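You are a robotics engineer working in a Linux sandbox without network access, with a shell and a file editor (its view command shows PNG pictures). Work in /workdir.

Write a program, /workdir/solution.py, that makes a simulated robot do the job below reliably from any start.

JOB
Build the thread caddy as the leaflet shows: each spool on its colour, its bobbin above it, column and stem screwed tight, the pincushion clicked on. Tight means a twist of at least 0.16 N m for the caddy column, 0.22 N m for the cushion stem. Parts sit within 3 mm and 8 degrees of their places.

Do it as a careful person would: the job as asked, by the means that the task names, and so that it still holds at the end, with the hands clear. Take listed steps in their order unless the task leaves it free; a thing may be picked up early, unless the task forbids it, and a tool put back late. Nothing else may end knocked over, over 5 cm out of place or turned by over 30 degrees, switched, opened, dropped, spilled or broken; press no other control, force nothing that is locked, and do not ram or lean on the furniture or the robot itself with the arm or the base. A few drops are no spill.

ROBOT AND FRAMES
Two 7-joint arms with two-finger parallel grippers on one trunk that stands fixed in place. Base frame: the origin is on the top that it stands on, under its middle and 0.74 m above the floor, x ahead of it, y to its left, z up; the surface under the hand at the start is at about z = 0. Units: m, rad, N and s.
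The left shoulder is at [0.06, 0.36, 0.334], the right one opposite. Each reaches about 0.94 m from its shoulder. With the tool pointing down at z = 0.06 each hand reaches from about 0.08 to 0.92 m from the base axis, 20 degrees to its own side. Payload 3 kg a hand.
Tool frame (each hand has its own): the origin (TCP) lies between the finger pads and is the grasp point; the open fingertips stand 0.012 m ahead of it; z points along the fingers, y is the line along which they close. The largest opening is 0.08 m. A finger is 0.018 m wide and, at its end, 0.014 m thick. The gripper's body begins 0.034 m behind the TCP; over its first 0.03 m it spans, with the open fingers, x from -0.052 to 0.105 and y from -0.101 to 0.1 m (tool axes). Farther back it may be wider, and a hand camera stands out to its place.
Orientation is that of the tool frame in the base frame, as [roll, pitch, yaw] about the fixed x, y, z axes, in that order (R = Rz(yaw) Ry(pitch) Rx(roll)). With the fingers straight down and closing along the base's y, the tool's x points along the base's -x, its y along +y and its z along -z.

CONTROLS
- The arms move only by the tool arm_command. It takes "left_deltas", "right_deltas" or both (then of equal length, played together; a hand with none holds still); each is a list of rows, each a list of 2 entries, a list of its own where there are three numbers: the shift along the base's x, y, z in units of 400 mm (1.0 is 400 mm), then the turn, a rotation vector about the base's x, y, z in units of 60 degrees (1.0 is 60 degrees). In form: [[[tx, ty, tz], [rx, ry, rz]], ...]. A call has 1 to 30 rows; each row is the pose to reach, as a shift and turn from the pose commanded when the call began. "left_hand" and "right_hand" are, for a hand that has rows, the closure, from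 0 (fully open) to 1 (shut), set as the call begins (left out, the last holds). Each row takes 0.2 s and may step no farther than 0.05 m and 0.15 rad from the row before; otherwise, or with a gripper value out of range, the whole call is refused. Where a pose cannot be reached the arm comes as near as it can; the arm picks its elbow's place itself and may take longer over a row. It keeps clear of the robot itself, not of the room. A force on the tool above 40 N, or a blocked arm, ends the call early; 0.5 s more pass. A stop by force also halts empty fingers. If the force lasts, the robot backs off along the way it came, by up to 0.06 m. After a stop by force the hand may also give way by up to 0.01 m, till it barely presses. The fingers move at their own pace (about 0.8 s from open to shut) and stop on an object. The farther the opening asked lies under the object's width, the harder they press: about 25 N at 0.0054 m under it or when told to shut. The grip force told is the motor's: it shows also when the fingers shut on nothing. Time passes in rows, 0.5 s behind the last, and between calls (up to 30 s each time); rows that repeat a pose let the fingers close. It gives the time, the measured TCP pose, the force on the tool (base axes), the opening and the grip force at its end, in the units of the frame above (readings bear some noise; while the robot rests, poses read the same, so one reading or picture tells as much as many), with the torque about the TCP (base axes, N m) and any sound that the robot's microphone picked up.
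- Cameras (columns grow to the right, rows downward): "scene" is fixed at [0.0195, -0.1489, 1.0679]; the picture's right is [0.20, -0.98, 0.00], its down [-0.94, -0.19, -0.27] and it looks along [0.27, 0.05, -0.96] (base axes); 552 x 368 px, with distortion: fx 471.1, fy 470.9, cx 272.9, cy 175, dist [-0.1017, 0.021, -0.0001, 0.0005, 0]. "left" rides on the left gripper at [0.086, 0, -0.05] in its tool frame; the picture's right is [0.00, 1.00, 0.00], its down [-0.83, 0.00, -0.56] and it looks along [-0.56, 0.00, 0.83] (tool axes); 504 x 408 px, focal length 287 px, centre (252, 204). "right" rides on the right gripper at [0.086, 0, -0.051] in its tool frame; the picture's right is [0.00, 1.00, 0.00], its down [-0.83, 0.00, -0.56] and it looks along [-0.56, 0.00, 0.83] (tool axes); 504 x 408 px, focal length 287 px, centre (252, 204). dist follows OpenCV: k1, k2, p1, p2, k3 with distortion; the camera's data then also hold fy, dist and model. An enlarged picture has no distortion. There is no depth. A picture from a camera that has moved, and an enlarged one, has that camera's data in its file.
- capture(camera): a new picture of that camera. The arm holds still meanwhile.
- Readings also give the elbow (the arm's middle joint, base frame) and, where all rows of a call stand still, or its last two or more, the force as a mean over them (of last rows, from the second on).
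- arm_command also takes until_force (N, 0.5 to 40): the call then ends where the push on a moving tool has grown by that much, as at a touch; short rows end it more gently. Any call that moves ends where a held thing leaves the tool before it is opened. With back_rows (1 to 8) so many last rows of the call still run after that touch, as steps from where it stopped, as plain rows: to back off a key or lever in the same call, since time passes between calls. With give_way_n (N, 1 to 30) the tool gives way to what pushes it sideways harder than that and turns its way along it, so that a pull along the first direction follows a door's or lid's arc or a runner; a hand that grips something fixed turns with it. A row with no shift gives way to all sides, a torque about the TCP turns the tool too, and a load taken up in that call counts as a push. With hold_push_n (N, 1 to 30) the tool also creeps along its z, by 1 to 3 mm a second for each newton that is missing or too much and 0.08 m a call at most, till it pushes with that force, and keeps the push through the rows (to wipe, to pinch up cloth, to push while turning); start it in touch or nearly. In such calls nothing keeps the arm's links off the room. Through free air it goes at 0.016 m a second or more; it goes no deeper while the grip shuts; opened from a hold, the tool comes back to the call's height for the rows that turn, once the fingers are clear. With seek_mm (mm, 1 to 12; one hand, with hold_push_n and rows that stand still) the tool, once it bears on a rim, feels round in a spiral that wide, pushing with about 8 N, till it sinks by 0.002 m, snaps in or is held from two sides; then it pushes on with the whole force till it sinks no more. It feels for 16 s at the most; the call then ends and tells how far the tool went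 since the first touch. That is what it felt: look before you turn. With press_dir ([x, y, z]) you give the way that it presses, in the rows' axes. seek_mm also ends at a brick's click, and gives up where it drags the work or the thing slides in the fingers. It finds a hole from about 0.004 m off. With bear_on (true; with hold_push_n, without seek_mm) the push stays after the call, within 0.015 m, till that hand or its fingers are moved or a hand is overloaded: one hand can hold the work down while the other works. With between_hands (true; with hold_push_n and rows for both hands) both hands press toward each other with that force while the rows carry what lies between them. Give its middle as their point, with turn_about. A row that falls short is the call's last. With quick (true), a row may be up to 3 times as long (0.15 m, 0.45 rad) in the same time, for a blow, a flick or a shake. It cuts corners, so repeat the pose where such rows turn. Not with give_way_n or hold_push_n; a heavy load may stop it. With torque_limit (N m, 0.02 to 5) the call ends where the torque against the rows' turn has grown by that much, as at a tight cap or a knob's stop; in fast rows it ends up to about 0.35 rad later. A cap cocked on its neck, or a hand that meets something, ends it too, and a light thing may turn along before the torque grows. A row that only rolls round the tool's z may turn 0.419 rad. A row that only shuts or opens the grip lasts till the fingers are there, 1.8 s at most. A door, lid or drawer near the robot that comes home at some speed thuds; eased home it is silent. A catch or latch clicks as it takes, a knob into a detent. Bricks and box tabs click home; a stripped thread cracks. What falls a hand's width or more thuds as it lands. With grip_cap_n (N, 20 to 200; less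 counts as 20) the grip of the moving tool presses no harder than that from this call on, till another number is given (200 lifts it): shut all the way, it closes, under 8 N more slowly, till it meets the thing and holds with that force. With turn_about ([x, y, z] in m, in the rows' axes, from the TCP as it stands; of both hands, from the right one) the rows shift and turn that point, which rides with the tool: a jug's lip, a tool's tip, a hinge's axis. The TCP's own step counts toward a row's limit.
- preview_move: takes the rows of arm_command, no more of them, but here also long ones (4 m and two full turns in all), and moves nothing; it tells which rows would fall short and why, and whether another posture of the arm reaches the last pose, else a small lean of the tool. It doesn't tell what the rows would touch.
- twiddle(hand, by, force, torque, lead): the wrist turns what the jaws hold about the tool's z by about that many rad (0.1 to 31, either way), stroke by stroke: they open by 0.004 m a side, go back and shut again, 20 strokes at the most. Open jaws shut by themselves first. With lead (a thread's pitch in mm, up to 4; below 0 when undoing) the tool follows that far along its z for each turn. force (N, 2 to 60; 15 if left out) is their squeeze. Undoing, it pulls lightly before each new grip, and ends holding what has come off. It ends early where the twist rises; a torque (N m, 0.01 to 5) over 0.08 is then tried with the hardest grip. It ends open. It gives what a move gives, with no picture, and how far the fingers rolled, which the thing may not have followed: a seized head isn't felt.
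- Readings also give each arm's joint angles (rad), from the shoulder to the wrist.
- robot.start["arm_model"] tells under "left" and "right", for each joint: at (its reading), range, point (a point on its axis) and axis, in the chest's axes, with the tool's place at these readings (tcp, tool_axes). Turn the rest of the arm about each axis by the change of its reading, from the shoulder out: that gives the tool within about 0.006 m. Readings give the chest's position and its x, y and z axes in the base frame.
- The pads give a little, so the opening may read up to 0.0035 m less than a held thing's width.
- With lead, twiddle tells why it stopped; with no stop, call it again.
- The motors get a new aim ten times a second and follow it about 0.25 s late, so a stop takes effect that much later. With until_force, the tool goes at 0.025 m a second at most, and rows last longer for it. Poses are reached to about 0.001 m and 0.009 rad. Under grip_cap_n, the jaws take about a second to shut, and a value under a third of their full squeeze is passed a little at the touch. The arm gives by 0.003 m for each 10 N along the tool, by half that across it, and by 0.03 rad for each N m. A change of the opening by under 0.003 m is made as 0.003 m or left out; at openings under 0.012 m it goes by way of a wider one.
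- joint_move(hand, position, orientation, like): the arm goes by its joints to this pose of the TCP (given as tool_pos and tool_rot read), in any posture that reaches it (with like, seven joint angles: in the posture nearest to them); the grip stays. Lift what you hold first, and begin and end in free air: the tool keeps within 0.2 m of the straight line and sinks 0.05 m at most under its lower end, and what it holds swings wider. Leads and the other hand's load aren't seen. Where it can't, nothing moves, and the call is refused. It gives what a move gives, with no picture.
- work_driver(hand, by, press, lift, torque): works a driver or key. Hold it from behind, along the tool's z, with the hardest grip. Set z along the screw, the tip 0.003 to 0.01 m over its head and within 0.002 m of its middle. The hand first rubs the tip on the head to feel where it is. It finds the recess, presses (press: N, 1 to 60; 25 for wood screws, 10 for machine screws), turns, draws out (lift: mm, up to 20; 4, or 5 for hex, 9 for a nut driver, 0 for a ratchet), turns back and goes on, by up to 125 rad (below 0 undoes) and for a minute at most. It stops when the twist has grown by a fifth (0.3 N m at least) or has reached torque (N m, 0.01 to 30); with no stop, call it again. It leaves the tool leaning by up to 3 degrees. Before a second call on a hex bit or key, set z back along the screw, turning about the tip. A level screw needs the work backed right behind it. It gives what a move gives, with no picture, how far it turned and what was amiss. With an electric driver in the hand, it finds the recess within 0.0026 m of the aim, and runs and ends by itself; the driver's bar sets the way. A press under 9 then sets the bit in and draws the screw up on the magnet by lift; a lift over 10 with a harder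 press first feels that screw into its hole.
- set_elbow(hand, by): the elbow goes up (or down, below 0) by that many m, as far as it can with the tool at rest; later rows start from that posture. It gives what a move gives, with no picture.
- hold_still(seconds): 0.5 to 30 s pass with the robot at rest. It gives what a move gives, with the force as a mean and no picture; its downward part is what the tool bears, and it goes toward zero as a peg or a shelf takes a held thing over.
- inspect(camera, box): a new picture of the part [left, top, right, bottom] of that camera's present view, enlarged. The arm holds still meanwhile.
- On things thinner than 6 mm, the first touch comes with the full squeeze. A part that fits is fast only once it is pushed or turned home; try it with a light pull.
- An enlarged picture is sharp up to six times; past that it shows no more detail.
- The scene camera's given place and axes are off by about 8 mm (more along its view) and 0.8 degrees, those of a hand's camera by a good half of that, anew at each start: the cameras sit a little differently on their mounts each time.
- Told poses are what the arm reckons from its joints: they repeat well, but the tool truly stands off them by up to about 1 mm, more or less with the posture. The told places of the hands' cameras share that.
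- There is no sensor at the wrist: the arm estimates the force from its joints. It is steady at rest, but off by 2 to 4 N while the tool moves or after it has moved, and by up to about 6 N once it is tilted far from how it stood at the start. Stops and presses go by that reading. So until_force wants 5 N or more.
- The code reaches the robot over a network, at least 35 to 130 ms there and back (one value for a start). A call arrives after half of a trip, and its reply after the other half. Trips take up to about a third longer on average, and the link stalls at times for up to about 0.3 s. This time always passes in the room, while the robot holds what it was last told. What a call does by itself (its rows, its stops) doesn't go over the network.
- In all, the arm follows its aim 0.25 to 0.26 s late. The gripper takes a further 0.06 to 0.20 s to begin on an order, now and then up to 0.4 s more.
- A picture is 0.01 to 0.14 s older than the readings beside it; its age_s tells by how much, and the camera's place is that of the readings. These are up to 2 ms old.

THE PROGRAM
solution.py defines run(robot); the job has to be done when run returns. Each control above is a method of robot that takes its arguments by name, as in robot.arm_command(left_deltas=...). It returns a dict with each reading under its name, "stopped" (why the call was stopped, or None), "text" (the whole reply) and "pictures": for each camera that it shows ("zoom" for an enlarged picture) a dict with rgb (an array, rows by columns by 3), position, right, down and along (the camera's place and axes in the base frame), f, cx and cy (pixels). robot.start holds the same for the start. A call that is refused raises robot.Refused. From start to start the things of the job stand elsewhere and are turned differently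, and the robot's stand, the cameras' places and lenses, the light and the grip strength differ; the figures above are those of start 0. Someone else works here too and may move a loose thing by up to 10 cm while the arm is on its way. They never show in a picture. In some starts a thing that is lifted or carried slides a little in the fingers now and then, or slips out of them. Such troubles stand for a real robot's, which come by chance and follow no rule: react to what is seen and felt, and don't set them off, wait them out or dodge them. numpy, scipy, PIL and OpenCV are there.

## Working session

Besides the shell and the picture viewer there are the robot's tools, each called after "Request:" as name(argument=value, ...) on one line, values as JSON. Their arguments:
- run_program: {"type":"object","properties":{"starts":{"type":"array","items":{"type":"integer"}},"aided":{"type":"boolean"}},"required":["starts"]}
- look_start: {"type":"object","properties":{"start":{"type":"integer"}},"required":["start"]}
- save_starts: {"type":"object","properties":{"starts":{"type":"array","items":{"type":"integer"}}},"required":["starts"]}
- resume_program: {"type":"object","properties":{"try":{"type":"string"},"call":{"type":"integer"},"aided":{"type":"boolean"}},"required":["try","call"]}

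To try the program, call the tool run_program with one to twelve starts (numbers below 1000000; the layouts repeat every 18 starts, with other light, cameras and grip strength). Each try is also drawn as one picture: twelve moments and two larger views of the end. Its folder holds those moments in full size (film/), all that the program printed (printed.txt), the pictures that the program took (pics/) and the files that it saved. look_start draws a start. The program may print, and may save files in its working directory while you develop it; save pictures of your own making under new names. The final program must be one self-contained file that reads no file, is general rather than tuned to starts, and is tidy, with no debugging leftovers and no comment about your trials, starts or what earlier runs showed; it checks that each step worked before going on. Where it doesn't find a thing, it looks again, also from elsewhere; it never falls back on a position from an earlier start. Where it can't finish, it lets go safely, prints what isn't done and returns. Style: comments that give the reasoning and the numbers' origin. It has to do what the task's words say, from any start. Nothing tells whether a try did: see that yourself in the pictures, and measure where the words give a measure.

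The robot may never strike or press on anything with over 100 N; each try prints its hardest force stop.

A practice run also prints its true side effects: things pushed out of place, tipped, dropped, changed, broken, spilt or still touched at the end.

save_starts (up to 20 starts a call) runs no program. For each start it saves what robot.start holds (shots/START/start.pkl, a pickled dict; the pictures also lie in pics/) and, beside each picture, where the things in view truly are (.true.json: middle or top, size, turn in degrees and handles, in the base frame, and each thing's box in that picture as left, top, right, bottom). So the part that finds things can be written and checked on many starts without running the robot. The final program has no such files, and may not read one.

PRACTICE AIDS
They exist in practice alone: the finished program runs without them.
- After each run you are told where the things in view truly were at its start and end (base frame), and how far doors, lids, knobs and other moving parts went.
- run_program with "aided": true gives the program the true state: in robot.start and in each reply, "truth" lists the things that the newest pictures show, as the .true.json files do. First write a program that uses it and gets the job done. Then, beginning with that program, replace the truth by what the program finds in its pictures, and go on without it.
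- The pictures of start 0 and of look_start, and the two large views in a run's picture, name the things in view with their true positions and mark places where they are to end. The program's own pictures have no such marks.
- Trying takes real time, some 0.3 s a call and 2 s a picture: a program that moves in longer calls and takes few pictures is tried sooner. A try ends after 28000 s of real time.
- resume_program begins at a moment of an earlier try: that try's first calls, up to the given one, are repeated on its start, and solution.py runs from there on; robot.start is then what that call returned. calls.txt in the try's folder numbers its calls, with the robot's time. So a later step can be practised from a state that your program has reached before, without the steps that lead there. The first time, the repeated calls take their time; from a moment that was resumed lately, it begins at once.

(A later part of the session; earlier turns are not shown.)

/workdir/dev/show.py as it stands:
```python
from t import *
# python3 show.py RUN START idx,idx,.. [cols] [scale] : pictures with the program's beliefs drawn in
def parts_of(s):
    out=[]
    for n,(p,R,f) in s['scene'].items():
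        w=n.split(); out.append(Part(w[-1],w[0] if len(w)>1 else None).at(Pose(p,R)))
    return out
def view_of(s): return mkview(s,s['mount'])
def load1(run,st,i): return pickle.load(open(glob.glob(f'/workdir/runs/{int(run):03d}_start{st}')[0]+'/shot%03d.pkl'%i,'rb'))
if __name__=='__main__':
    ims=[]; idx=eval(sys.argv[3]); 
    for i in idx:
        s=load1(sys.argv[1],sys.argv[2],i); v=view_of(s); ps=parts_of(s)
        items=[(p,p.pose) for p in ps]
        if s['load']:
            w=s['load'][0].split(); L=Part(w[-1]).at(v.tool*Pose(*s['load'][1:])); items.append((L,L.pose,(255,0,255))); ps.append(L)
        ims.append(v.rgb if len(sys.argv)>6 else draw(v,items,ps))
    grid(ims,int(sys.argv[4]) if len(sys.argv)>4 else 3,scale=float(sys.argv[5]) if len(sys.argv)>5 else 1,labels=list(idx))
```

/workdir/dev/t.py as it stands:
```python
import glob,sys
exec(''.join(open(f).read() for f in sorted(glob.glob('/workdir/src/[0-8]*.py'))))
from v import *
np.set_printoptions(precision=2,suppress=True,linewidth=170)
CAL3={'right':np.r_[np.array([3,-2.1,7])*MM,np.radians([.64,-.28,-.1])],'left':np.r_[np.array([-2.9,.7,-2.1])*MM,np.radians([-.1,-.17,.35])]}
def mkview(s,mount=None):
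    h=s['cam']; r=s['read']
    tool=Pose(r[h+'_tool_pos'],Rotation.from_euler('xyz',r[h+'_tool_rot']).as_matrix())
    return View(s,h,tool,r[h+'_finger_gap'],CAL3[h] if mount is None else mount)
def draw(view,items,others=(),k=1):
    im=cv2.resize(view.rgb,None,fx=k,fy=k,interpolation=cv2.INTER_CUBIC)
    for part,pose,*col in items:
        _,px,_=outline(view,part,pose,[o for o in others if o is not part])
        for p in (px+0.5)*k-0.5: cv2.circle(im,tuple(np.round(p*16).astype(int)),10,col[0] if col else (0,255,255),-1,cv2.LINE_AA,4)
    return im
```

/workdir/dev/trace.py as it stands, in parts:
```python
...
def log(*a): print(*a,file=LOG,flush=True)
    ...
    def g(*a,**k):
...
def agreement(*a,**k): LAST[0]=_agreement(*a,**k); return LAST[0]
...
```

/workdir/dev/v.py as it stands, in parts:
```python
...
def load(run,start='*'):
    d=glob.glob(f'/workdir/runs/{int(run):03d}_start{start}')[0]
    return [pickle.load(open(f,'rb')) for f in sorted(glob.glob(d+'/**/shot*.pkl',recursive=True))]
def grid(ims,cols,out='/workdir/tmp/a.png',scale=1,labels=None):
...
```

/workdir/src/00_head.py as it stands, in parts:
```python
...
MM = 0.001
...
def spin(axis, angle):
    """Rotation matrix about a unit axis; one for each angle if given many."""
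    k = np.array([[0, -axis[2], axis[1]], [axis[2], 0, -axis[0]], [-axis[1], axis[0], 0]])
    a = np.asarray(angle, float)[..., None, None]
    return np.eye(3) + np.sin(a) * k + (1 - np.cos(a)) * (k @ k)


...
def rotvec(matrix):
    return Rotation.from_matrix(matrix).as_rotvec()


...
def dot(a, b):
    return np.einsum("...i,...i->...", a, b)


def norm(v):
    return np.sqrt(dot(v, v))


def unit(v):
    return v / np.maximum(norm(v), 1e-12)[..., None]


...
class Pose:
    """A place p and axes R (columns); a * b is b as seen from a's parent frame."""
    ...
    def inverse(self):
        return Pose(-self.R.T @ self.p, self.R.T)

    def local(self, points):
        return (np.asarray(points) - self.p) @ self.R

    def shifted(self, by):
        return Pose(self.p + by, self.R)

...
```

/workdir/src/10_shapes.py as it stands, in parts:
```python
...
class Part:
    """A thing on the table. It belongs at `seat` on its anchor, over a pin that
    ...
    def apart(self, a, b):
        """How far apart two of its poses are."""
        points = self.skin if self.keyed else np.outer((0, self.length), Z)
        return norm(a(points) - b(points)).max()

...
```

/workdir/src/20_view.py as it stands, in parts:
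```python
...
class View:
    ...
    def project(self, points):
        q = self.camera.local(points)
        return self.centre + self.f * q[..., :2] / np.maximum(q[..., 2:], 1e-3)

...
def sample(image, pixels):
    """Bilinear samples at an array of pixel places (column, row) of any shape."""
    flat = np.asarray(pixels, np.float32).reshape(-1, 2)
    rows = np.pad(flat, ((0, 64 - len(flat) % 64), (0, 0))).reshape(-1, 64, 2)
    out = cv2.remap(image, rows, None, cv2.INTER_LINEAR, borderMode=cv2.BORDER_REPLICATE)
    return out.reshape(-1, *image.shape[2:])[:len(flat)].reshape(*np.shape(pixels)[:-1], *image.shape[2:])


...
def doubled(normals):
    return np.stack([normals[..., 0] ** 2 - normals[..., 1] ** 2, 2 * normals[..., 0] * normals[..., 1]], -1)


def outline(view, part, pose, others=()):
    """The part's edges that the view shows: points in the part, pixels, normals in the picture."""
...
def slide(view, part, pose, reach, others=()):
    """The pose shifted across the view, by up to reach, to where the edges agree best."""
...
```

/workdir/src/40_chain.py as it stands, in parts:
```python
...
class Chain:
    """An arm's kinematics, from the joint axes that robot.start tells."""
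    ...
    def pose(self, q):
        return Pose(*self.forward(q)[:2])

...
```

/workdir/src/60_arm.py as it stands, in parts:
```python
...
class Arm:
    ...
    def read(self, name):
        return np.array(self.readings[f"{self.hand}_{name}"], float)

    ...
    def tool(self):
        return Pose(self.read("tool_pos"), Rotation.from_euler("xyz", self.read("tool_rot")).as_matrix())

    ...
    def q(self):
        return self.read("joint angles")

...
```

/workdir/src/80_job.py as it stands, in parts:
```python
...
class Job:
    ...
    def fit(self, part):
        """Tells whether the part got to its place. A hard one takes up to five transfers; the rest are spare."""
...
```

View /workdir/tmp/a.png

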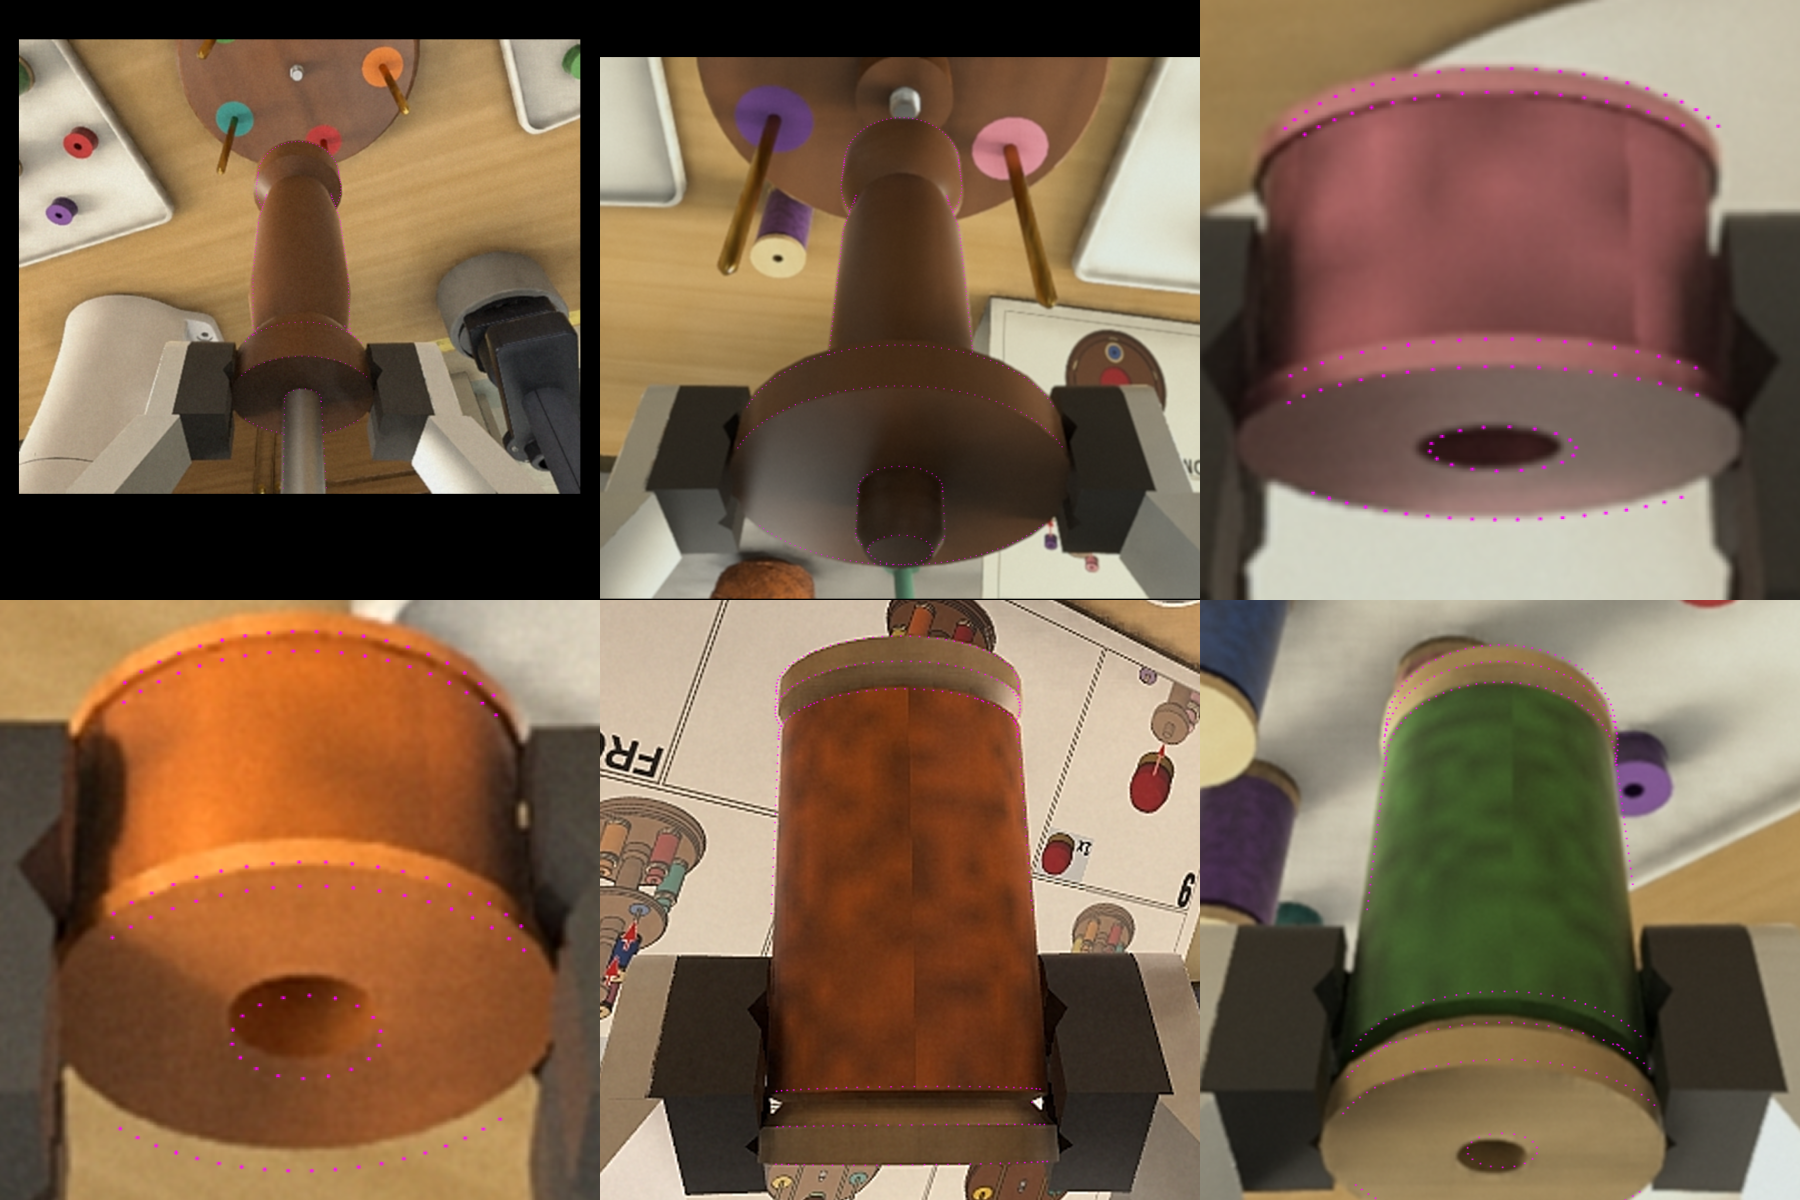

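```bash
cd /workdir/dev && cat > a4.py <<'E'
from show import *
start=pickle.load(open('/workdir/shots/8/start.pkl','rb'))
for i in list(range(25,36))+[85,86,87,88]:
    s=load1(15,26,i); v=view_of(s); h=s['cam']
    r=v.tool.inverse()*v.told
    ch=Chain(start,h); fk=ch.pose(np.array(s['read'][h+'_joint angles']))
    d=fk.inverse()*v.tool; e=fk.inverse()*v.told
    print(i,h[0],s['load'] and s['load'][0],r.p*1000,'| fk',d.p*1000,rotvec(d.R)*1000,'| cam',e.p*1000, s['read'][h+'_tool_pos'],s['read'][h+'_tool_rot'],s['position'])
E
OMP_NUM_THREADS=1 python3 a4.py | cut -c1-220; python3 -c "
import pickle;s=pickle.load(open('/workdir/shots/8/start.pkl','rb'));print({k:v for k,v in s['pictures']['left'].items() if k!='rgb'}); print(s['left_tool_pos'],s['left_tool_rot'],s['left_joint angles'])"
```

```text
25 r teal spool [ 86.93  -0.19 -51.83] | fk [0.25 0.33 0.44] [-0.99  0.2   1.79] | cam [ 87.17   0.24 -51.41] [0.3211, -0.0709, 0.1493] [3.136, -0.002, -0.351] [ 0.4 -0.1  0.2]
26 r teal spool [ 86.96  -0.02 -51.58] | fk [-0.06  0.33  0.18] [ 0.82  1.86 -2.83] | cam [ 86.8    0.1  -51.56] [0.2583, 0.14, 0.16] [3.14, -0.006, -1.773] [0.24 0.06 0.21]
27 r teal spool [ 86.69  -0.15 -51.77] | fk [1.03 0.35 1.06] [-1.54  2.82 -0.84] | cam [ 87.57   0.05 -50.96] [0.2584, 0.1398, 0.1599] [3.138, -0.005, -1.775] [0.24 0.06 0.21]
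28 r teal spool [ 86.71  -0.05 -51.77] | fk [1.03 0.35 1.06] [-1.54  2.82 -0.84] | cam [ 87.59   0.15 -50.96] [0.2584, 0.1398, 0.1599] [3.138, -0.005, -1.775] [0.24 0.06 0.21]
29 r None [ 86.79  -0.17 -51.77] | fk [ 0.06  0.51 -0.44] [-1.06  0.2  -1.79] | cam [ 86.83   0.13 -52.23] [0.2585, 0.1408, 0.0973] [3.138, -0.005, -1.775] [0.24 0.06 0.15]
30 r None [ 86.6   -0.06 -52.  ] | fk [ 0.95 -0.47 -0.55] [ 0.61 -0.33  1.01] | cam [ 87.57  -0.41 -52.52] [0.3391, 0.2711, 0.1486] [3.138, 0.0, -0.7] [0.41 0.22 0.2 ]
31 r None [ 86.86  -0.11 -51.6 ] | fk [ 0.45 -0.35 -0.3 ] [-0.64  0.32  0.7 ] | cam [ 87.3   -0.43 -51.93] [0.3387, 0.271, 0.0791] [3.138, 0.0, -0.704] [0.41 0.21 0.13]
32 r green spool [ 87.11  -0.41 -51.9 ] | fk [ 0.75 -0.21 -0.16] [-0.52 -0.42  1.04] | cam [ 87.89  -0.56 -52.02] [0.3385, 0.2699, 0.1483] [3.138, 0.0, -0.702] [0.41 0.21 0.2 ]
33 r green spool [ 86.49  -0.11 -51.43] | fk [ 0.17 -0.27  0.28] [1.31 0.89 1.46] | cam [ 86.61  -0.18 -51.22] [0.3177, 0.1211, 0.1589] [-3.138, -0.002, -3.006] [0.23 0.11 0.21]
34 r green spool [ 87.02  -0.3  -51.93] | fk [ 0.36  0.42 -0.01] [-0.51  0.51 -0.11] | cam [ 87.35   0.08 -51.98] [0.3171, 0.1209, 0.1594] [-3.136, -0.01, -3.006] [0.23 0.11 0.21]
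35 r green spool [ 86.92  -0.31 -51.83] | fk [ 0.36  0.42 -0.01] [-0.51  0.51 -0.11] | cam [ 87.25   0.07 -51.88] [0.3171, 0.1209, 0.1594] [-3.136, -0.01, -3.006] [0.23 0.11 0.21]
85 l orange bobbin [ 86.44   0.07 -50.33] | fk [-0.23  0.33  0.51] [-1.08 -1.69 -0.69] | cam [ 86.29   0.28 -49.67] [0.2621, -0.1593, 0.1291] [3.141, -0.002, -1.045] [ 0.31 -0.23  0.18]
86 l orange bobbin [ 86.62  -0.26 -49.58] | fk [-0.01 -0.54  0.56] [ 1.6   1.25 -0.85] | cam [ 86.54  -0.79 -49.13] [0.2546, 0.0397, 0.1296] [3.14, -0.006, 0.669] [0.32 0.09 0.18]
87 l orange bobbin [ 86.51   0.04 -50.28] | fk [0.36 0.05 0.01] [ 0.62  1.08 -1.85] | cam [ 86.82  -0.04 -50.37] [0.2545, 0.04, 0.1299] [3.14, -0.006, 0.669] [0.32 0.09 0.18]
88 l orange bobbin [ 86.51   0.04 -50.28] | fk [0.36 0.05 0.01] [ 0.62  1.08 -1.85] | cam [ 86.82  -0.04 -50.37] [0.2545, 0.04, 0.1299] [3.14, -0.006, 0.669] [0.32 0.09 0.18]
{'position': array([0.4644, 0.1904, 0.3885]), 'right': array([-1.1e-03,  1.0e+00, -2.0e-04]), 'down': array([0.8266, 0.001 , 0.5627]), 'along': array([ 5.627e-01,  4.000e-04, -8.266e-01]), 'f': 287.0, 'cx': 252.0, 'cy': 204.0, 'age_s': 0.097}
[0.551, 0.1904, 0.3379] [-3.141, 0.0, 3.141] [0.216, -0.087, 0.113, 2.155, 0.01, 1.072, 0.325]
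```

```bash
cd /workdir/dev && cat > h0.py <<'E'
# collects held shots of run(s) with truth -> tmp/held.pkl
from show import *
out=[]
for run,st in eval(sys.argv[1]):
    fs=sorted(glob.glob(f'/workdir/runs/{run:03d}_start{st}/shot*.pkl'))
    lines=open(f'/workdir/runs/{run:03d}_start{st}/log.txt').read().split('\n')
    holdshots={int(a.split()[1]) for a,b in zip(lines,lines[1:]) if a.startswith('  shot') and ('HOLD' in b or 'measure_hold' in b)}
    prev=None; first=None
    for i,f in enumerate(fs):
        s=pickle.load(open(f,'rb'))
        if not s['load']: first=None; continue
        if first is None: first=s['load'][1:]
        if i not in holdshots: continue
        w=s['load'][0].split(); L=Part(w[-1]); v=view_of(s); c=(v.tool*Pose(*s['load'][1:]))(L.middle)
        ts=[t for t in s['truth'] or [] if w[-1] in t['name'] and norm(np.array(t['centre'])-c)<.04]
        t=min(ts,key=lambda t:norm(np.array(t['centre'])-c)) if ts else None
        out.append(dict(id=(run,st,i),name=s['load'][0],first=first,true=t))
pickle.dump(out,open('/workdir/tmp/held.pkl','wb')); print(len(out))
from collections import Counter
print(Counter((o['name'].split()[-1],round(float(np.degrees(np.arctan2(o['first'][1][0,2],-o['first'][1][2,2])))/7)*7,o['true'] is not None) for o in out))
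E
OMP_NUM_THREADS=1 python3 h0.py "[(15,18),(15,20),(15,22),(15,26)]"
```

```text
230
Counter({('spool', 0, True): 44, ('spool', 14, True): 40, ('bobbin', 0, True): 32, ('spool', -14, True): 22, ('spool', -28, True): 17, ('column', 0, False): 14, ('bobbin', 28, True): 9, ('spool', 49, True): 8, ('bobbin', 14, True): 6, ('spool', -7, True): 6, ('tier', 0, True): 6, ('stem', 0, False): 6, ('spool', 56, True): 6, ('bobbin', -14, False): 6, ('bobbin', -14, True): 3, ('spool', -21, True): 3, ('spool', 42, True): 2})
```

```bash
cd /workdir/dev && cat > h1.py <<'E'
from show import *
import time
from collections import defaultdict
cases=pickle.load(open('/workdir/tmp/held.pkl','rb'))
def evidence(view, part, pose, others=()):
    _, pixels, normals = outline(view, part, pose, others)
    first = np.unique(np.round(pixels / 4), axis=0, return_index=True)[1]
    return (dot(sample(view.field, pixels[first]), doubled(normals[first])) - 0.2).sum() if len(first) else 0
def old(view,part,hold):
    tool=view.tool; expected=tool*hold
    spread = [3 * MM, 3 * MM if part.keyed else MM, 3 * MM, 0.005, 0.1, 0.1 if part.keyed else 0.005]
    options=[]
    for swing in (0, -0.1, 0.1, -0.22, 0.22, -0.36, 0.36, -0.55, 0.55, -0.75, 0.75):
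        guess = slide(view, part, tool * Pose(0 * Z, spin(Y, swing)) * hold, 0.010)
        pose = fit([view], part, guess, spread, prior=expected, axes=tool.R)
        options.append((evidence(view, part, pose),agreement(view, part, pose), pose))
    still=fit([view], part, expected, [.4*MM,.4*MM,.4*MM,.003,.005,.005], axes=tool.R,window=MM)
    return options,(evidence(view,part,still),agreement(view,part,still),still)
if __name__=='__main__':
  res=[]
  for c in cases:
    s=load1(*c['id']); v=view_of(s); part=Part(c['name'].split()[-1]); hold=Pose(*c['first'])
    t=time.time(); o,st=old(v,part,hold); t=time.time()-t
    b=max(o,key=lambda x:x[0])
    def d(p):
        h=v.tool.inverse()*p; e=hold.R.T@(h.p-hold.p); lat=np.cross(Y,hold.axis)@(h.p-hold.p)
        sw=np.degrees(np.arctan2(h.R[0,2],-h.R[2,2])-np.arctan2(hold.R[0,2],-hold.R[2,2]))
        return np.array([lat*1000,(h.p-hold.p)[1]*1000,e[2]*1000,sw])
    tr=c['true']
    te=lambda p: (np.r_[(v.tool.local(p(part.middle))-v.tool.local(tr['centre']))[::2]*1000,np.degrees(p.lean)-tr['tilt']] if tr else np.zeros(3))
    res.append((c['id'],c['name'],np.degrees(np.arctan2(hold.R[0,2],-hold.R[2,2])),b[0],b[1],d(b[2]),te(b[2]),st[0],st[1],d(st[2]),te(st[2]),t))
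  pickle.dump(res,open('/workdir/tmp/h1.pkl','wb'))
E
time OMP_NUM_THREADS=1 python3 h1.py; cat > h2.py <<'E'
import pickle,numpy as np
from collections import defaultdict
np.set_printoptions(precision=1,suppress=True,linewidth=200)
res=pickle.load(open('/workdir/tmp/h1.pkl','rb')); g=defaultdict(list)
for r in res:
    if r[0][1]==22 and r[1]=='yellow spool' and r[0][2]<121: print(r[0][2],f'ev {r[3]:.0f} {r[4]:.2f} still {r[7]:.0f}',r[5],'vs truth',r[6]); continue
    g[r[1].split()[-1],round(r[2]/14)*14].append(r)
for k,rs in sorted(g.items()):
    D=np.array([r[5] for r in rs]); T=np.array([r[6] for r in rs]); q=np.array([r[7]/r[3] for r in rs])
    print(k,len(rs),'ev %.0f ag %.2f/%.2f'%(np.mean([r[3] for r in rs]),np.mean([r[4] for r in rs]),min(r[4] for r in rs)),'mean',D.mean(0),'sd',D.std(0),'max',np.abs(D).max(0),'truth',T.mean(0),np.abs(T).max(0),'still/best %.2f %.2f'%(q.mean(),q.min()),'t %.1f'%np.mean([r[-1] for r in rs]))
E
python3 h2.py
```

```text
43 ev 111 0.66 still 111 [ 0.1  0.1  0.4 -0.2] vs truth [0.1 0.2 0.2]
44 ev 115 0.64 still 114 [-0.2  0.4  0.4 -0.1] vs truth [ 0.4 -0.4 -0.2]
45 ev 116 0.68 still 117 [-0.3  0.4  0.4  0.1] vs truth [ 0.8 -0.5 -0.3]
54 ev 73 0.49 still 50 [ 3.2 -0.1 -0.6  4.6] vs truth [ 1.1 -0.9 -5. ]
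55 ev 92 0.55 still 51 [ 2.7 -0.2  1.9 -0.1] vs truth [-1.7 -1.6 -0.2]
64 ev 50 0.41 still 22 [-4.4 -0.1 -4.2  0.1] vs truth [ 2.6 -3.7 -2. ]
73 ev 114 0.61 still 33 [-3.7 -0.3  0.1 -5.6] vs truth [ 2.9 -1.9 -4.5]
74 ev 112 0.63 still 37 [-2.8 -0.4 -0.1 -6.6] vs truth [ 1.8 -1.5 -2.8]
75 ev 123 0.65 still 15 [-3.2 -0.5 -0.6 -7.4] vs truth [ 1.  -1.7 -2.5]
84 ev 102 0.58 still 78 [ 8.2  0.1  0.5 11. ] vs truth [-1.4 -1.6 -6.5]
85 ev 155 0.75 still 51 [ 5.1  0.  -1.8  4.7] vs truth [ 0.3 -0.  -0.4]
94 ev 167 0.77 still 167 [-0.3  0.2 -0.5 -0.1] vs truth [-0.   0.3 -0.3]
95 ev 104 0.57 still 41 [5.9 0.2 0.2 5.6] vs truth [-2.2  0.8  3.4]
96 ev 93 0.53 still 52 [ 5.8 -0.1  0.6  5.9] vs truth [-1.8 -0.  -2.8]
97 ev 99 0.54 still 86 [5.  0.2 0.4 6. ] vs truth [-1.1 -0.8  1.2]
98 ev 95 0.54 still 84 [ 4.8 -0.2  1.   6.3] vs truth [-1.6 -0.9  1.5]
100 ev 167 0.78 still 47 [ 3.1 -0.1 -0.1  3.6] vs truth [0.2 0.2 0.2]
102 ev 169 0.77 still 30 [ 3.2 -0.2 -0.3  4.1] vs truth [ 0.4  0.5 -0.2]
104 ev 169 0.78 still 44 [ 3.6 -0.2  0.3  4.5] vs truth [ 0.6  0.4 -0.1]
106 ev 163 0.77 still 42 [ 3.9 -0.3  0.2  4.4] vs truth [-0.2 -0.2  0. ]
108 ev 168 0.77 still 40 [ 4.1 -0.4  0.2  4.5] vs truth [-0.1 -0.2 -0.1]
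118 ev 86 0.51 still 51 [ 2.3  0.5 -1.2  4.7] vs truth [-0.2  0.  -1. ]
119 ev 94 0.50 still 35 [ 2.7  0.4 -2.4  4. ] vs truth [-1.1  1.2  3.5]
120 ev 112 0.60 still 74 [ 3.1 -0.1 -2.   4.1] vs truth [-1.3  0.5  3.5]
('bobbin', -14) 9 ev 78 ag 0.89/0.85 mean [-0.2 -0.1  0.2  0.1] sd [0.4 0.3 0.3 0.1] max [0.9 0.6 0.5 0.3] truth [ 0.1 -0.2  0. ] [0.7 0.7 0.2] still/best 1.00 0.99 t 0.2
('bobbin', 0) 32 ev 77 ag 0.88/0.83 mean [ 0.  -0.  -0.1  0.1] sd [0.3 0.5 0.4 0.1] max [0.9 0.9 1.  0.3] truth [ 0.3 -0.1  0.2] [1.4 0.6 0.4] still/best 0.93 0.19 t 0.2
('bobbin', 14) 6 ev 74 ag 0.87/0.83 mean [0.  0.1 0.  0.1] sd [0.2 0.2 0.2 0.1] max [0.3 0.4 0.4 0.2] truth [ 0.7 -0.1  0.2] [2.3 0.7 0.3] still/best 1.00 1.00 t 0.2
('bobbin', 28) 9 ev 66 ag 0.87/0.80 mean [ 0.2 -0.2 -1.   0.4] sd [0.3 0.2 1.3 0.7] max [0.6 0.5 3.4 1.4] truth [-0.7  0.6  0.1] [1.2 1.2 1. ] still/best 0.84 -0.06 t 0.2
('column', 0) 14 ev 121 ag 0.74/0.66 mean [-0.6 -0.  -0.3 -0.7] sd [0.5 0.3 0.4 0.1] max [1.2 0.7 1.  0.8] truth [0. 0. 0.] [0. 0. 0.] still/best 0.98 0.88 t 0.3
('spool', -28) 12 ev 140 ag 0.74/0.72 mean [0.2 0.2 0.  0. ] sd [0.7 0.4 0.2 0.2] max [1.7 0.6 0.5 0.7] truth [ 0.3 -0.2  0.2] [0.9 0.7 0.4] still/best 1.00 0.98 t 0.3
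('spool', -14) 12 ev 171 ag 0.79/0.74 mean [-0.4  0.1  0.5  0.1] sd [0.3 0.2 0.4 0.2] max [0.9 0.4 1.2 0.6] truth [ 0.2 -0.2  0.1] [0.8 0.7 0.7] still/best 0.93 0.49 t 0.3
('spool', 0) 44 ev 171 ag 0.81/0.74 mean [-0.2  0.2  0.3 -0.1] sd [0.4 0.3 0.3 0.1] max [1.1 1.  0.9 0.4] truth [ 0.  -0.3  0.1] [1.6 1.1 0.7] still/best 0.97 0.15 t 0.3
('spool', 14) 40 ev 169 ag 0.82/0.78 mean [-0.1 -0.2  0.1 -0. ] sd [0.4 0.4 0.4 0.1] max [1.6 1.  1.3 0.3] truth [-0.2  0.1  0. ] [0.9 0.8 0.8] still/best 0.95 0.28 t 0.3
('spool', 42) 2 ev 121 ag 0.78/0.76 mean [ 0.3  0.1  0.5 -0.1] sd [0.1 0.2 0.  0.1] max [0.5 0.2 0.5 0.2] truth [0.  0.1 0.1] [0.  0.1 0.2] still/best 0.99 0.98 t 0.3
('spool', 56) 14 ev 90 ag 0.89/0.74 mean [-1.8  0.1  0.3 -2.1] sd [2.2 0.2 0.4 2.6] max [4.7 0.4 1.3 5.3] truth [ 0.7 -0.1 -0. ] [1.4 0.5 0.5] still/best 0.80 0.52 t 0.3
('stem', 0) 6 ev 162 ag 0.69/0.64 mean [-0.1 -0.5  0.5 -0. ] sd [0.1 0.5 0.2 0. ] max [0.2 1.1 0.7 0.1] truth [0. 0. 0.] [0. 0. 0.] still/best 0.96 0.88 t 0.4
('tier', 0) 6 ev 338 ag 0.84/0.75 mean [-0.3  0.1 -0.1 -0. ] sd [0.1 0.3 0.2 0.1] max [0.4 0.5 0.4 0.1] truth [ 0.2 26.3  0.2] [ 0.6 26.7  0.2] still/best 1.00 0.98 t 0.6
real	1m5.799s
user	1m5.258s
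sys	0m0.496s
```

```bash
cd /workdir/dev && cat > h3.py <<'E'
from h1 import *
def new(view,part,hold):
    tool=view.tool; expected=tool*hold
    spread = [3 * MM, 3 * MM if part.keyed else MM, 3 * MM, 0.005, 0.1, 0.1 if part.keyed else 0.005]
    def refined(guess): return fit([view], part, guess, spread, prior=expected, axes=tool.R)
    def merit(pose): return evidence(view,part,pose)
    pose=refined(slide(view,part,expected,0.002))
    wide=agreement(view,part,pose)<0.72
    if wide:
        sight=unit(expected(part.middle)-view.eye)
        guesses=[slide(view,part,(tool*Pose(0*Z,spin(Y,swing))*hold).shifted(depth*sight),0.012) for swing in np.arange(-.6,.61,.1) for depth in np.arange(-2,3)*4*MM]
        best=max(map(refined,sorted(guesses,key=merit)[-6:]),key=merit)
        best=max([best,refined(best)],key=merit)
        if merit(best)>1.05*merit(pose): pose=best
    return pose,wide
if __name__=='__main__':
  rng=np.random.default_rng(0); out=defaultdict(list)
  for n,c in enumerate(cases):
    hard=c['id'][1]==22 and c['name']=='yellow spool' and c['id'][2]<121
    if not hard and n%2: continue
    s=load1(*c['id']); v=view_of(s); part=Part(c['name'].split()[-1]); hold=Pose(*c['first'])
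    t=time.time(); p,w=new(v,part,hold); t=time.time()-t; tr=c['true']
    if hard:
        print(c['id'][2],'%.2f %.0f'%(agreement(v,part,p),evidence(v,part,p)),(v.tool.local(p(part.middle))-v.tool.local(tr['centre']))[::2]*1000,'%.1f'%(np.degrees(p.lean)-tr['tilt']),'%.1fs'%t,end=' | '); continue
    h=v.tool.inverse()*p
    for k,(a,b) in enumerate(((1.5*MM,.03),(4*MM,.15))):
        pert=Pose([rng.normal()*a,0,rng.normal()*a],spin(Y,rng.normal()*b))*h
        q,w2=new(v,part,pert); out[part.kind,round(np.degrees(np.arctan2(hold.R[0,2],-hold.R[2,2]))/14)*14,k].append((part.apart(p,q)*1000,w2,agreement(v,part,q),w))
  print()
  for k,r in sorted(out.items()):
    r=np.array(r,float); print(k,len(r),'med %.2f'%np.median(r[:,0]),'bad',[f'{e:.1f}/{a:.2f}' for e,_,a,_ in r if e>.7],'wide %.2f'%r[:,1].mean(),'wide0 %.2f'%r[:,3].mean())
E
time OMP_NUM_THREADS=1 timeout 560 python3 h3.py
```

```text
43 0.66 111 [0.07 0.22] 0.2 0.8s | 44 0.64 115 [ 0.39 -0.41] -0.2 0.8s | 45 0.68 116 [ 0.83 -0.49] -0.3 0.8s | 54 0.67 118 [0.46 0.15] -0.5 0.8s | 55 0.70 129 [-0.09  0.93] -0.1 0.8s | 64 0.70 149 [0.1  0.08] -0.6 0.8s | 73 0.75 155 [0.85 0.79] -0.6 0.8s | 74 0.72 151 [-0.52  1.51] 2.1 0.8s | 75 0.75 155 [-0.92  0.85] 1.5 0.8s | 84 0.71 145 [-3.74  2.32] -1.0 0.7s | 85 0.75 155 [ 0.3  -0.03] -0.4 0.7s | 94 0.77 167 [-0.01  0.32] -0.3 0.0s | 95 0.67 133 [-4.14  2.82] 1.7 0.7s | 96 0.76 161 [0.12 0.26] 0.2 0.7s | 97 0.77 166 [ 0.52 -0.29] 0.2 0.8s | 98 0.78 168 [-0.34 -0.12] 0.2 0.8s | 100 0.78 167 [0.22 0.2 ] 0.2 0.8s | 102 0.77 169 [0.43 0.55] -0.2 0.8s | 104 0.78 170 [0.63 0.39] -0.1 0.8s | 106 0.77 163 [-0.19 -0.19] 0.0 0.8s | 108 0.77 168 [-0.12 -0.17] -0.1 0.8s | 118 0.75 158 [0.27 0.48] 0.1 0.8s | 119 0.70 140 [-3.48  2.47] -1.9 0.8s | 120 0.83 183 [-0.13  0.06] 0.1 0.8s | 
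('bobbin', -14, 0) 5 med 0.02 bad [] wide 0.20 wide0 0.00
('bobbin', -14, 1) 5 med 0.04 bad [] wide 0.80 wide0 0.00
('bobbin', 0, 0) 15 med 0.02 bad ['3.7/0.85'] wide 0.33 wide0 0.00
('bobbin', 0, 1) 15 med 0.05 bad ['10.2/0.55', '3.8/0.89', '12.2/0.50'] wide 0.80 wide0 0.00
('bobbin', 14, 0) 4 med 0.04 bad [] wide 0.00 wide0 0.00
('bobbin', 14, 1) 4 med 0.04 bad [] wide 0.50 wide0 0.00
('bobbin', 28, 0) 4 med 0.03 bad [] wide 0.00 wide0 0.00
('bobbin', 28, 1) 4 med 0.03 bad ['2.8/0.89'] wide 0.75 wide0 0.00
('column', 0, 0) 8 med 0.07 bad ['2.4/0.66', '2.8/0.67'] wide 0.50 wide0 0.50
('column', 0, 1) 8 med 0.12 bad ['2.3/0.72', '13.4/0.59'] wide 1.00 wide0 0.50
('spool', -28, 0) 7 med 0.08 bad ['6.8/0.63', '1.3/0.78'] wide 0.29 wide0 0.29
('spool', -28, 1) 7 med 2.31 bad ['2.3/0.76', '7.1/0.54', '5.8/0.66', '2.8/0.71'] wide 0.86 wide0 0.29
('spool', -14, 0) 7 med 0.02 bad ['2.9/0.69'] wide 0.57 wide0 0.00
('spool', -14, 1) 7 med 0.13 bad ['3.8/0.74', '6.5/0.67', '5.1/0.74'] wide 0.86 wide0 0.00
('spool', 0, 0) 20 med 0.03 bad ['3.4/0.78', '3.7/0.75'] wide 0.45 wide0 0.00
('spool', 0, 1) 20 med 0.06 bad ['3.5/0.77', '3.7/0.71', '3.7/0.76', '3.0/0.60', '8.7/0.50', '6.1/0.67'] wide 0.90 wide0 0.00
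('spool', 14, 0) 19 med 0.03 bad ['3.6/0.66', '2.3/0.69', '2.9/0.64'] wide 0.42 wide0 0.00
('spool', 14, 1) 19 med 0.03 bad ['2.6/0.72', '2.5/0.72', '2.7/0.70', '4.3/0.55'] wide 0.89 wide0 0.00
('spool', 42, 0) 1 med 0.06 bad [] wide 0.00 wide0 0.00
('spool', 42, 1) 1 med 0.08 bad [] wide 1.00 wide0 0.00
('spool', 56, 0) 7 med 0.09 bad ['0.9/0.85', '1.0/0.85', '1.3/0.78'] wide 0.00 wide0 0.00
('spool', 56, 1) 7 med 0.16 bad ['4.3/0.74', '4.5/0.91', '3.3/0.77'] wide 1.00 wide0 0.00
('stem', 0, 0) 3 med 0.09 bad ['1.1/0.68'] wide 1.00 wide0 0.67
('stem', 0, 1) 3 med 0.11 bad [] wide 1.00 wide0 0.67
('tier', 0, 0) 3 med 0.04 bad [] wide 0.67 wide0 0.00
('tier', 0, 1) 3 med 0.02 bad [] wide 1.00 wide0 0.00
real	2m7.922s
user	2m6.623s
sys	0m0.277s
```

```bash
cd /workdir/dev && cat > h4.py <<'E'
from h3 import *
rng=np.random.default_rng(1); ims=[]
for n,c in enumerate(cases):
    if c['id'][1]==22 or n%3: continue
    s=load1(*c['id']); v=view_of(s); part=Part(c['name'].split()[-1]); hold=Pose(*c['first'])
    p,w=new(v,part,hold); h=v.tool.inverse()*p
    pert=Pose([rng.normal()*.003,0,rng.normal()*.003],spin(Y,rng.normal()*.08))*h
    q,w2=new(v,part,pert)
    if part.apart(p,q)>1.5*MM:
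        hq=v.tool.inverse()*q
        print(c['id'],c['name'],'true',h.p*1000,'prior',pert.p*1000,'got',hq.p*1000,np.degrees(rotvec(hq.R@h.R.T)),'ev %.0f %.2f -> %.0f %.2f'%(evidence(v,part,p),agreement(v,part,p),evidence(v,part,q),agreement(v,part,q)),w2)
        ims.append(draw(v,[(part,q)],k=1))
        if len(ims)==6: break
grid(ims,3)
E
OMP_NUM_THREADS=1 timeout 560 python3 h4.py
```

```text
(15, 18, 39) yellow spool true [21.37 -0.24 39.11] prior [23.95 -0.24 38.22] got [21.63 -0.22 39.75] [ 0.02  2.73 -0.01] ev 157 0.73 -> 137 0.74 True
(15, 20, 18) column true [ 0.21  0.22 91.09] prior [-9.2   0.22 85.41] got [-2.64 -0.32 91.96] [ 0.31 -0.98 -0.  ] ev 120 0.71 -> 105 0.68 True
(15, 20, 39) yellow spool true [ 0.05  0.35 45.46] prior [ 8.59  0.35 47.33] got [ 0.63  0.41 45.55] [ 0.06  3.19 -0.  ] ev 153 0.76 -> 89 0.52 True
(15, 20, 46) orange spool true [ 0.39  0.59 44.76] prior [-0.55  0.59 39.8 ] got [-1.22  0.42 47.78] [-0.02  2.77  0.  ] ev 170 0.81 -> 142 0.72 True
(15, 20, 63) red spool true [ 0.63 -0.2  43.85] prior [-1.44 -0.2  40.13] got [-2.43 -0.01 44.98] [-0.18 -1.1   0.  ] ev 165 0.80 -> 136 0.72 True
(15, 26, 39) yellow spool true [11.36  0.12 42.19] prior [10.24  0.12 38.71] got [ 6.62  0.08 44.24] [-0.01 -0.66  0.  ] ev 170 0.79 -> 147 0.69 True
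```

View /workdir/tmp/a.png

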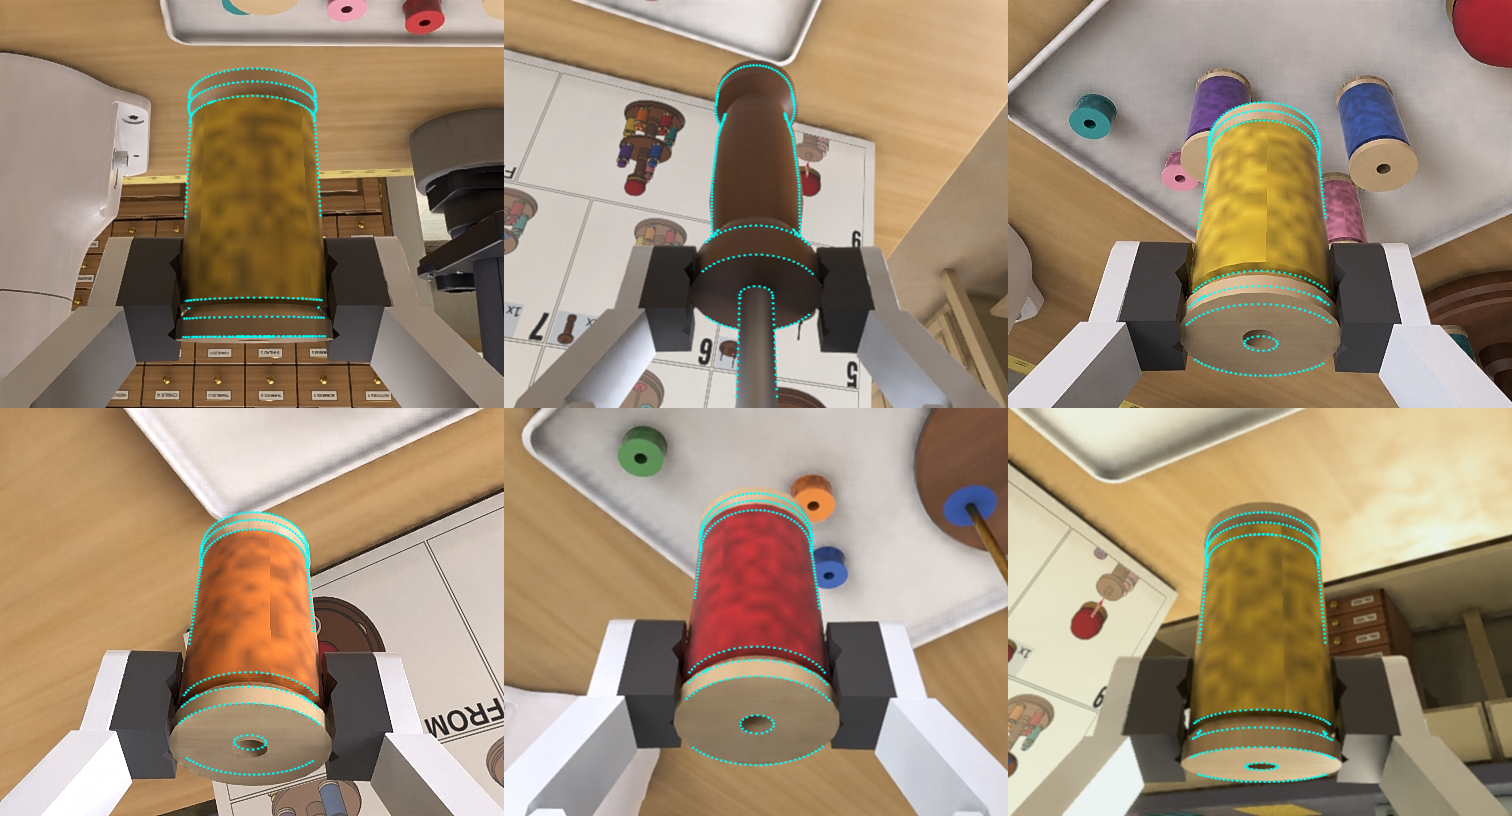

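```bash
cd /workdir/dev && cat > h5.py <<'E'
from h1 import *
def evidence(view, part, pose, shifts=np.zeros((1, 3)), others=()):
    points, pixels, normals = outline(view, part, pose, others)
    once = np.unique(np.round(pixels / 4), axis=0, return_index=True)[1]
    pixels = view.project(pose(points[once]) + shifts[:, None])
    return (dot(sample(view.field, pixels), doubled(normals[once])) - 0.2).sum(1)
def new(view,part,hold):
    tool=view.tool; expected=tool*hold
    spread = [3 * MM, 3 * MM if part.keyed else MM, 3 * MM, 0.005, 0.1, 0.1 if part.keyed else 0.005]
    def refined(guess): return fit([view], part, guess, spread, prior=expected, axes=tool.R,window=0.8*MM)
    pose=refined(expected)
    sideways=(pose.p-expected.p)@tool.R[:,1]*tool.R[:,1]
    sight=unit(expected(part.middle)-view.eye); across=np.cross(sight,tool.R[:,1])
    for wide,(reach,swing) in enumerate(((5*MM,0.2),(0.014,0.8))):
        shifts=np.array([sideways+a*across+b*sight for a in np.arange(-reach,reach,0.4*MM) for b in np.arange(-reach,reach,1.5*MM)])
        options=[]
        for angle in np.arange(-swing,swing,0.02):
            swung=tool*Pose(0*Z,spin(Y,angle))*hold
            merits=evidence(view,part,swung,shifts)
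            options.append((merits.max(),swung.shifted(shifts[merits.argmax()])))
        best=max((refined(p) for _,p in sorted(options,key=lambda o:-o[0])[:4]),key=lambda p:evidence(view,part,p))
        if evidence(view,part,best)>1.04*evidence(view,part,pose): pose=best
        if agreement(view,part,pose)>0.72: break
    return pose,wide
src=open('h3.py').read(); exec(src[src.index("if __name__"):].replace('evidence(v,part,p))','evidence(v,part,p)[0])'))
E
time OMP_NUM_THREADS=1 timeout 560 python3 h5.py
```

```text
43 0.66 111 [0.06 0.23] 0.3 2.2s | 44 0.64 114 [ 0.41 -0.43] -0.3 2.0s | 45 0.67 112 [ 0.93 -0.58] -0.6 2.2s | 54 0.67 116 [0.47 0.14] -0.5 1.9s | 55 0.67 119 [0.16 0.75] -0.4 2.0s | 64 0.70 149 [0.1  0.08] -0.6 1.7s | 73 0.75 154 [0.86 0.78] -0.6 1.9s | 74 0.77 161 [0.31 0.43] 0.2 1.8s | 75 0.76 161 [ 0.02 -0.38] -0.5 0.2s | 84 0.76 158 [-0.08  0.44] -0.2 0.2s | 85 0.75 155 [ 0.3  -0.03] -0.4 0.2s | 94 0.77 168 [-0.    0.32] -0.3 0.2s | 95 0.72 152 [-0.06  0.66] 0.5 0.2s | 96 0.76 161 [0.12 0.26] 0.2 0.2s | 97 0.77 166 [ 0.51 -0.29] 0.2 0.2s | 98 0.78 168 [-0.51  0.09] 0.4 0.2s | 100 0.78 167 [0.22 0.2 ] 0.2 0.2s | 102 0.77 169 [0.43 0.54] -0.2 0.2s | 104 0.78 169 [0.63 0.38] -0.1 0.2s | 106 0.77 163 [-0.19 -0.19] 0.0 0.2s | 108 0.77 167 [-0.11 -0.18] -0.1 0.2s | 118 0.75 159 [0.29 0.46] 0.1 0.2s | 119 0.75 163 [-0.02  0.84] 0.0 0.2s | 120 0.83 184 [-0.12  0.05] 0.1 0.2s | 
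('bobbin', -14, 0) 5 med 0.04 bad [] wide 0.00 wide0 0.00
('bobbin', -14, 1) 5 med 0.05 bad [] wide 0.80 wide0 0.00
('bobbin', 0, 0) 15 med 0.02 bad [] wide 0.00 wide0 0.00
('bobbin', 0, 1) 15 med 0.04 bad [] wide 0.40 wide0 0.00
('bobbin', 14, 0) 4 med 0.02 bad [] wide 0.00 wide0 0.00
('bobbin', 14, 1) 4 med 0.04 bad [] wide 0.25 wide0 0.00
('bobbin', 28, 0) 4 med 0.27 bad ['1.4/0.93'] wide 0.00 wide0 0.00
('bobbin', 28, 1) 4 med 0.09 bad [] wide 0.00 wide0 0.00
('column', 0, 0) 8 med 0.20 bad [] wide 0.50 wide0 0.50
('column', 0, 1) 8 med 0.18 bad ['1.8/0.66'] wide 0.62 wide0 0.50
('spool', -28, 0) 7 med 0.08 bad ['1.5/0.76'] wide 0.29 wide0 0.29
('spool', -28, 1) 7 med 0.34 bad ['1.5/0.76', '1.4/0.78', '1.0/0.73'] wide 0.29 wide0 0.29
('spool', -14, 0) 7 med 0.02 bad [] wide 0.00 wide0 0.00
('spool', -14, 1) 7 med 0.03 bad [] wide 0.57 wide0 0.00
('spool', 0, 0) 20 med 0.02 bad ['1.9/0.73'] wide 0.00 wide0 0.00
('spool', 0, 1) 20 med 0.03 bad [] wide 0.40 wide0 0.00
('spool', 14, 0) 19 med 0.02 bad [] wide 0.00 wide0 0.00
('spool', 14, 1) 19 med 0.03 bad [] wide 0.26 wide0 0.00
('spool', 42, 0) 1 med 0.06 bad [] wide 0.00 wide0 0.00
('spool', 42, 1) 1 med 0.09 bad [] wide 0.00 wide0 0.00
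('spool', 56, 0) 7 med 0.08 bad [] wide 0.00 wide0 0.00
('spool', 56, 1) 7 med 0.17 bad ['1.0/0.78', '1.2/0.82'] wide 0.14 wide0 0.00
('stem', 0, 0) 3 med 0.11 bad [] wide 0.67 wide0 0.67
('stem', 0, 1) 3 med 0.14 bad [] wide 0.67 wide0 0.67
('tier', 0, 0) 3 med 0.13 bad [] wide 0.00 wide0 0.00
('tier', 0, 1) 3 med 0.15 bad [] wide 0.33 wide0 0.00
real	2m30.413s
user	2m26.307s
sys	0m9.219s
```

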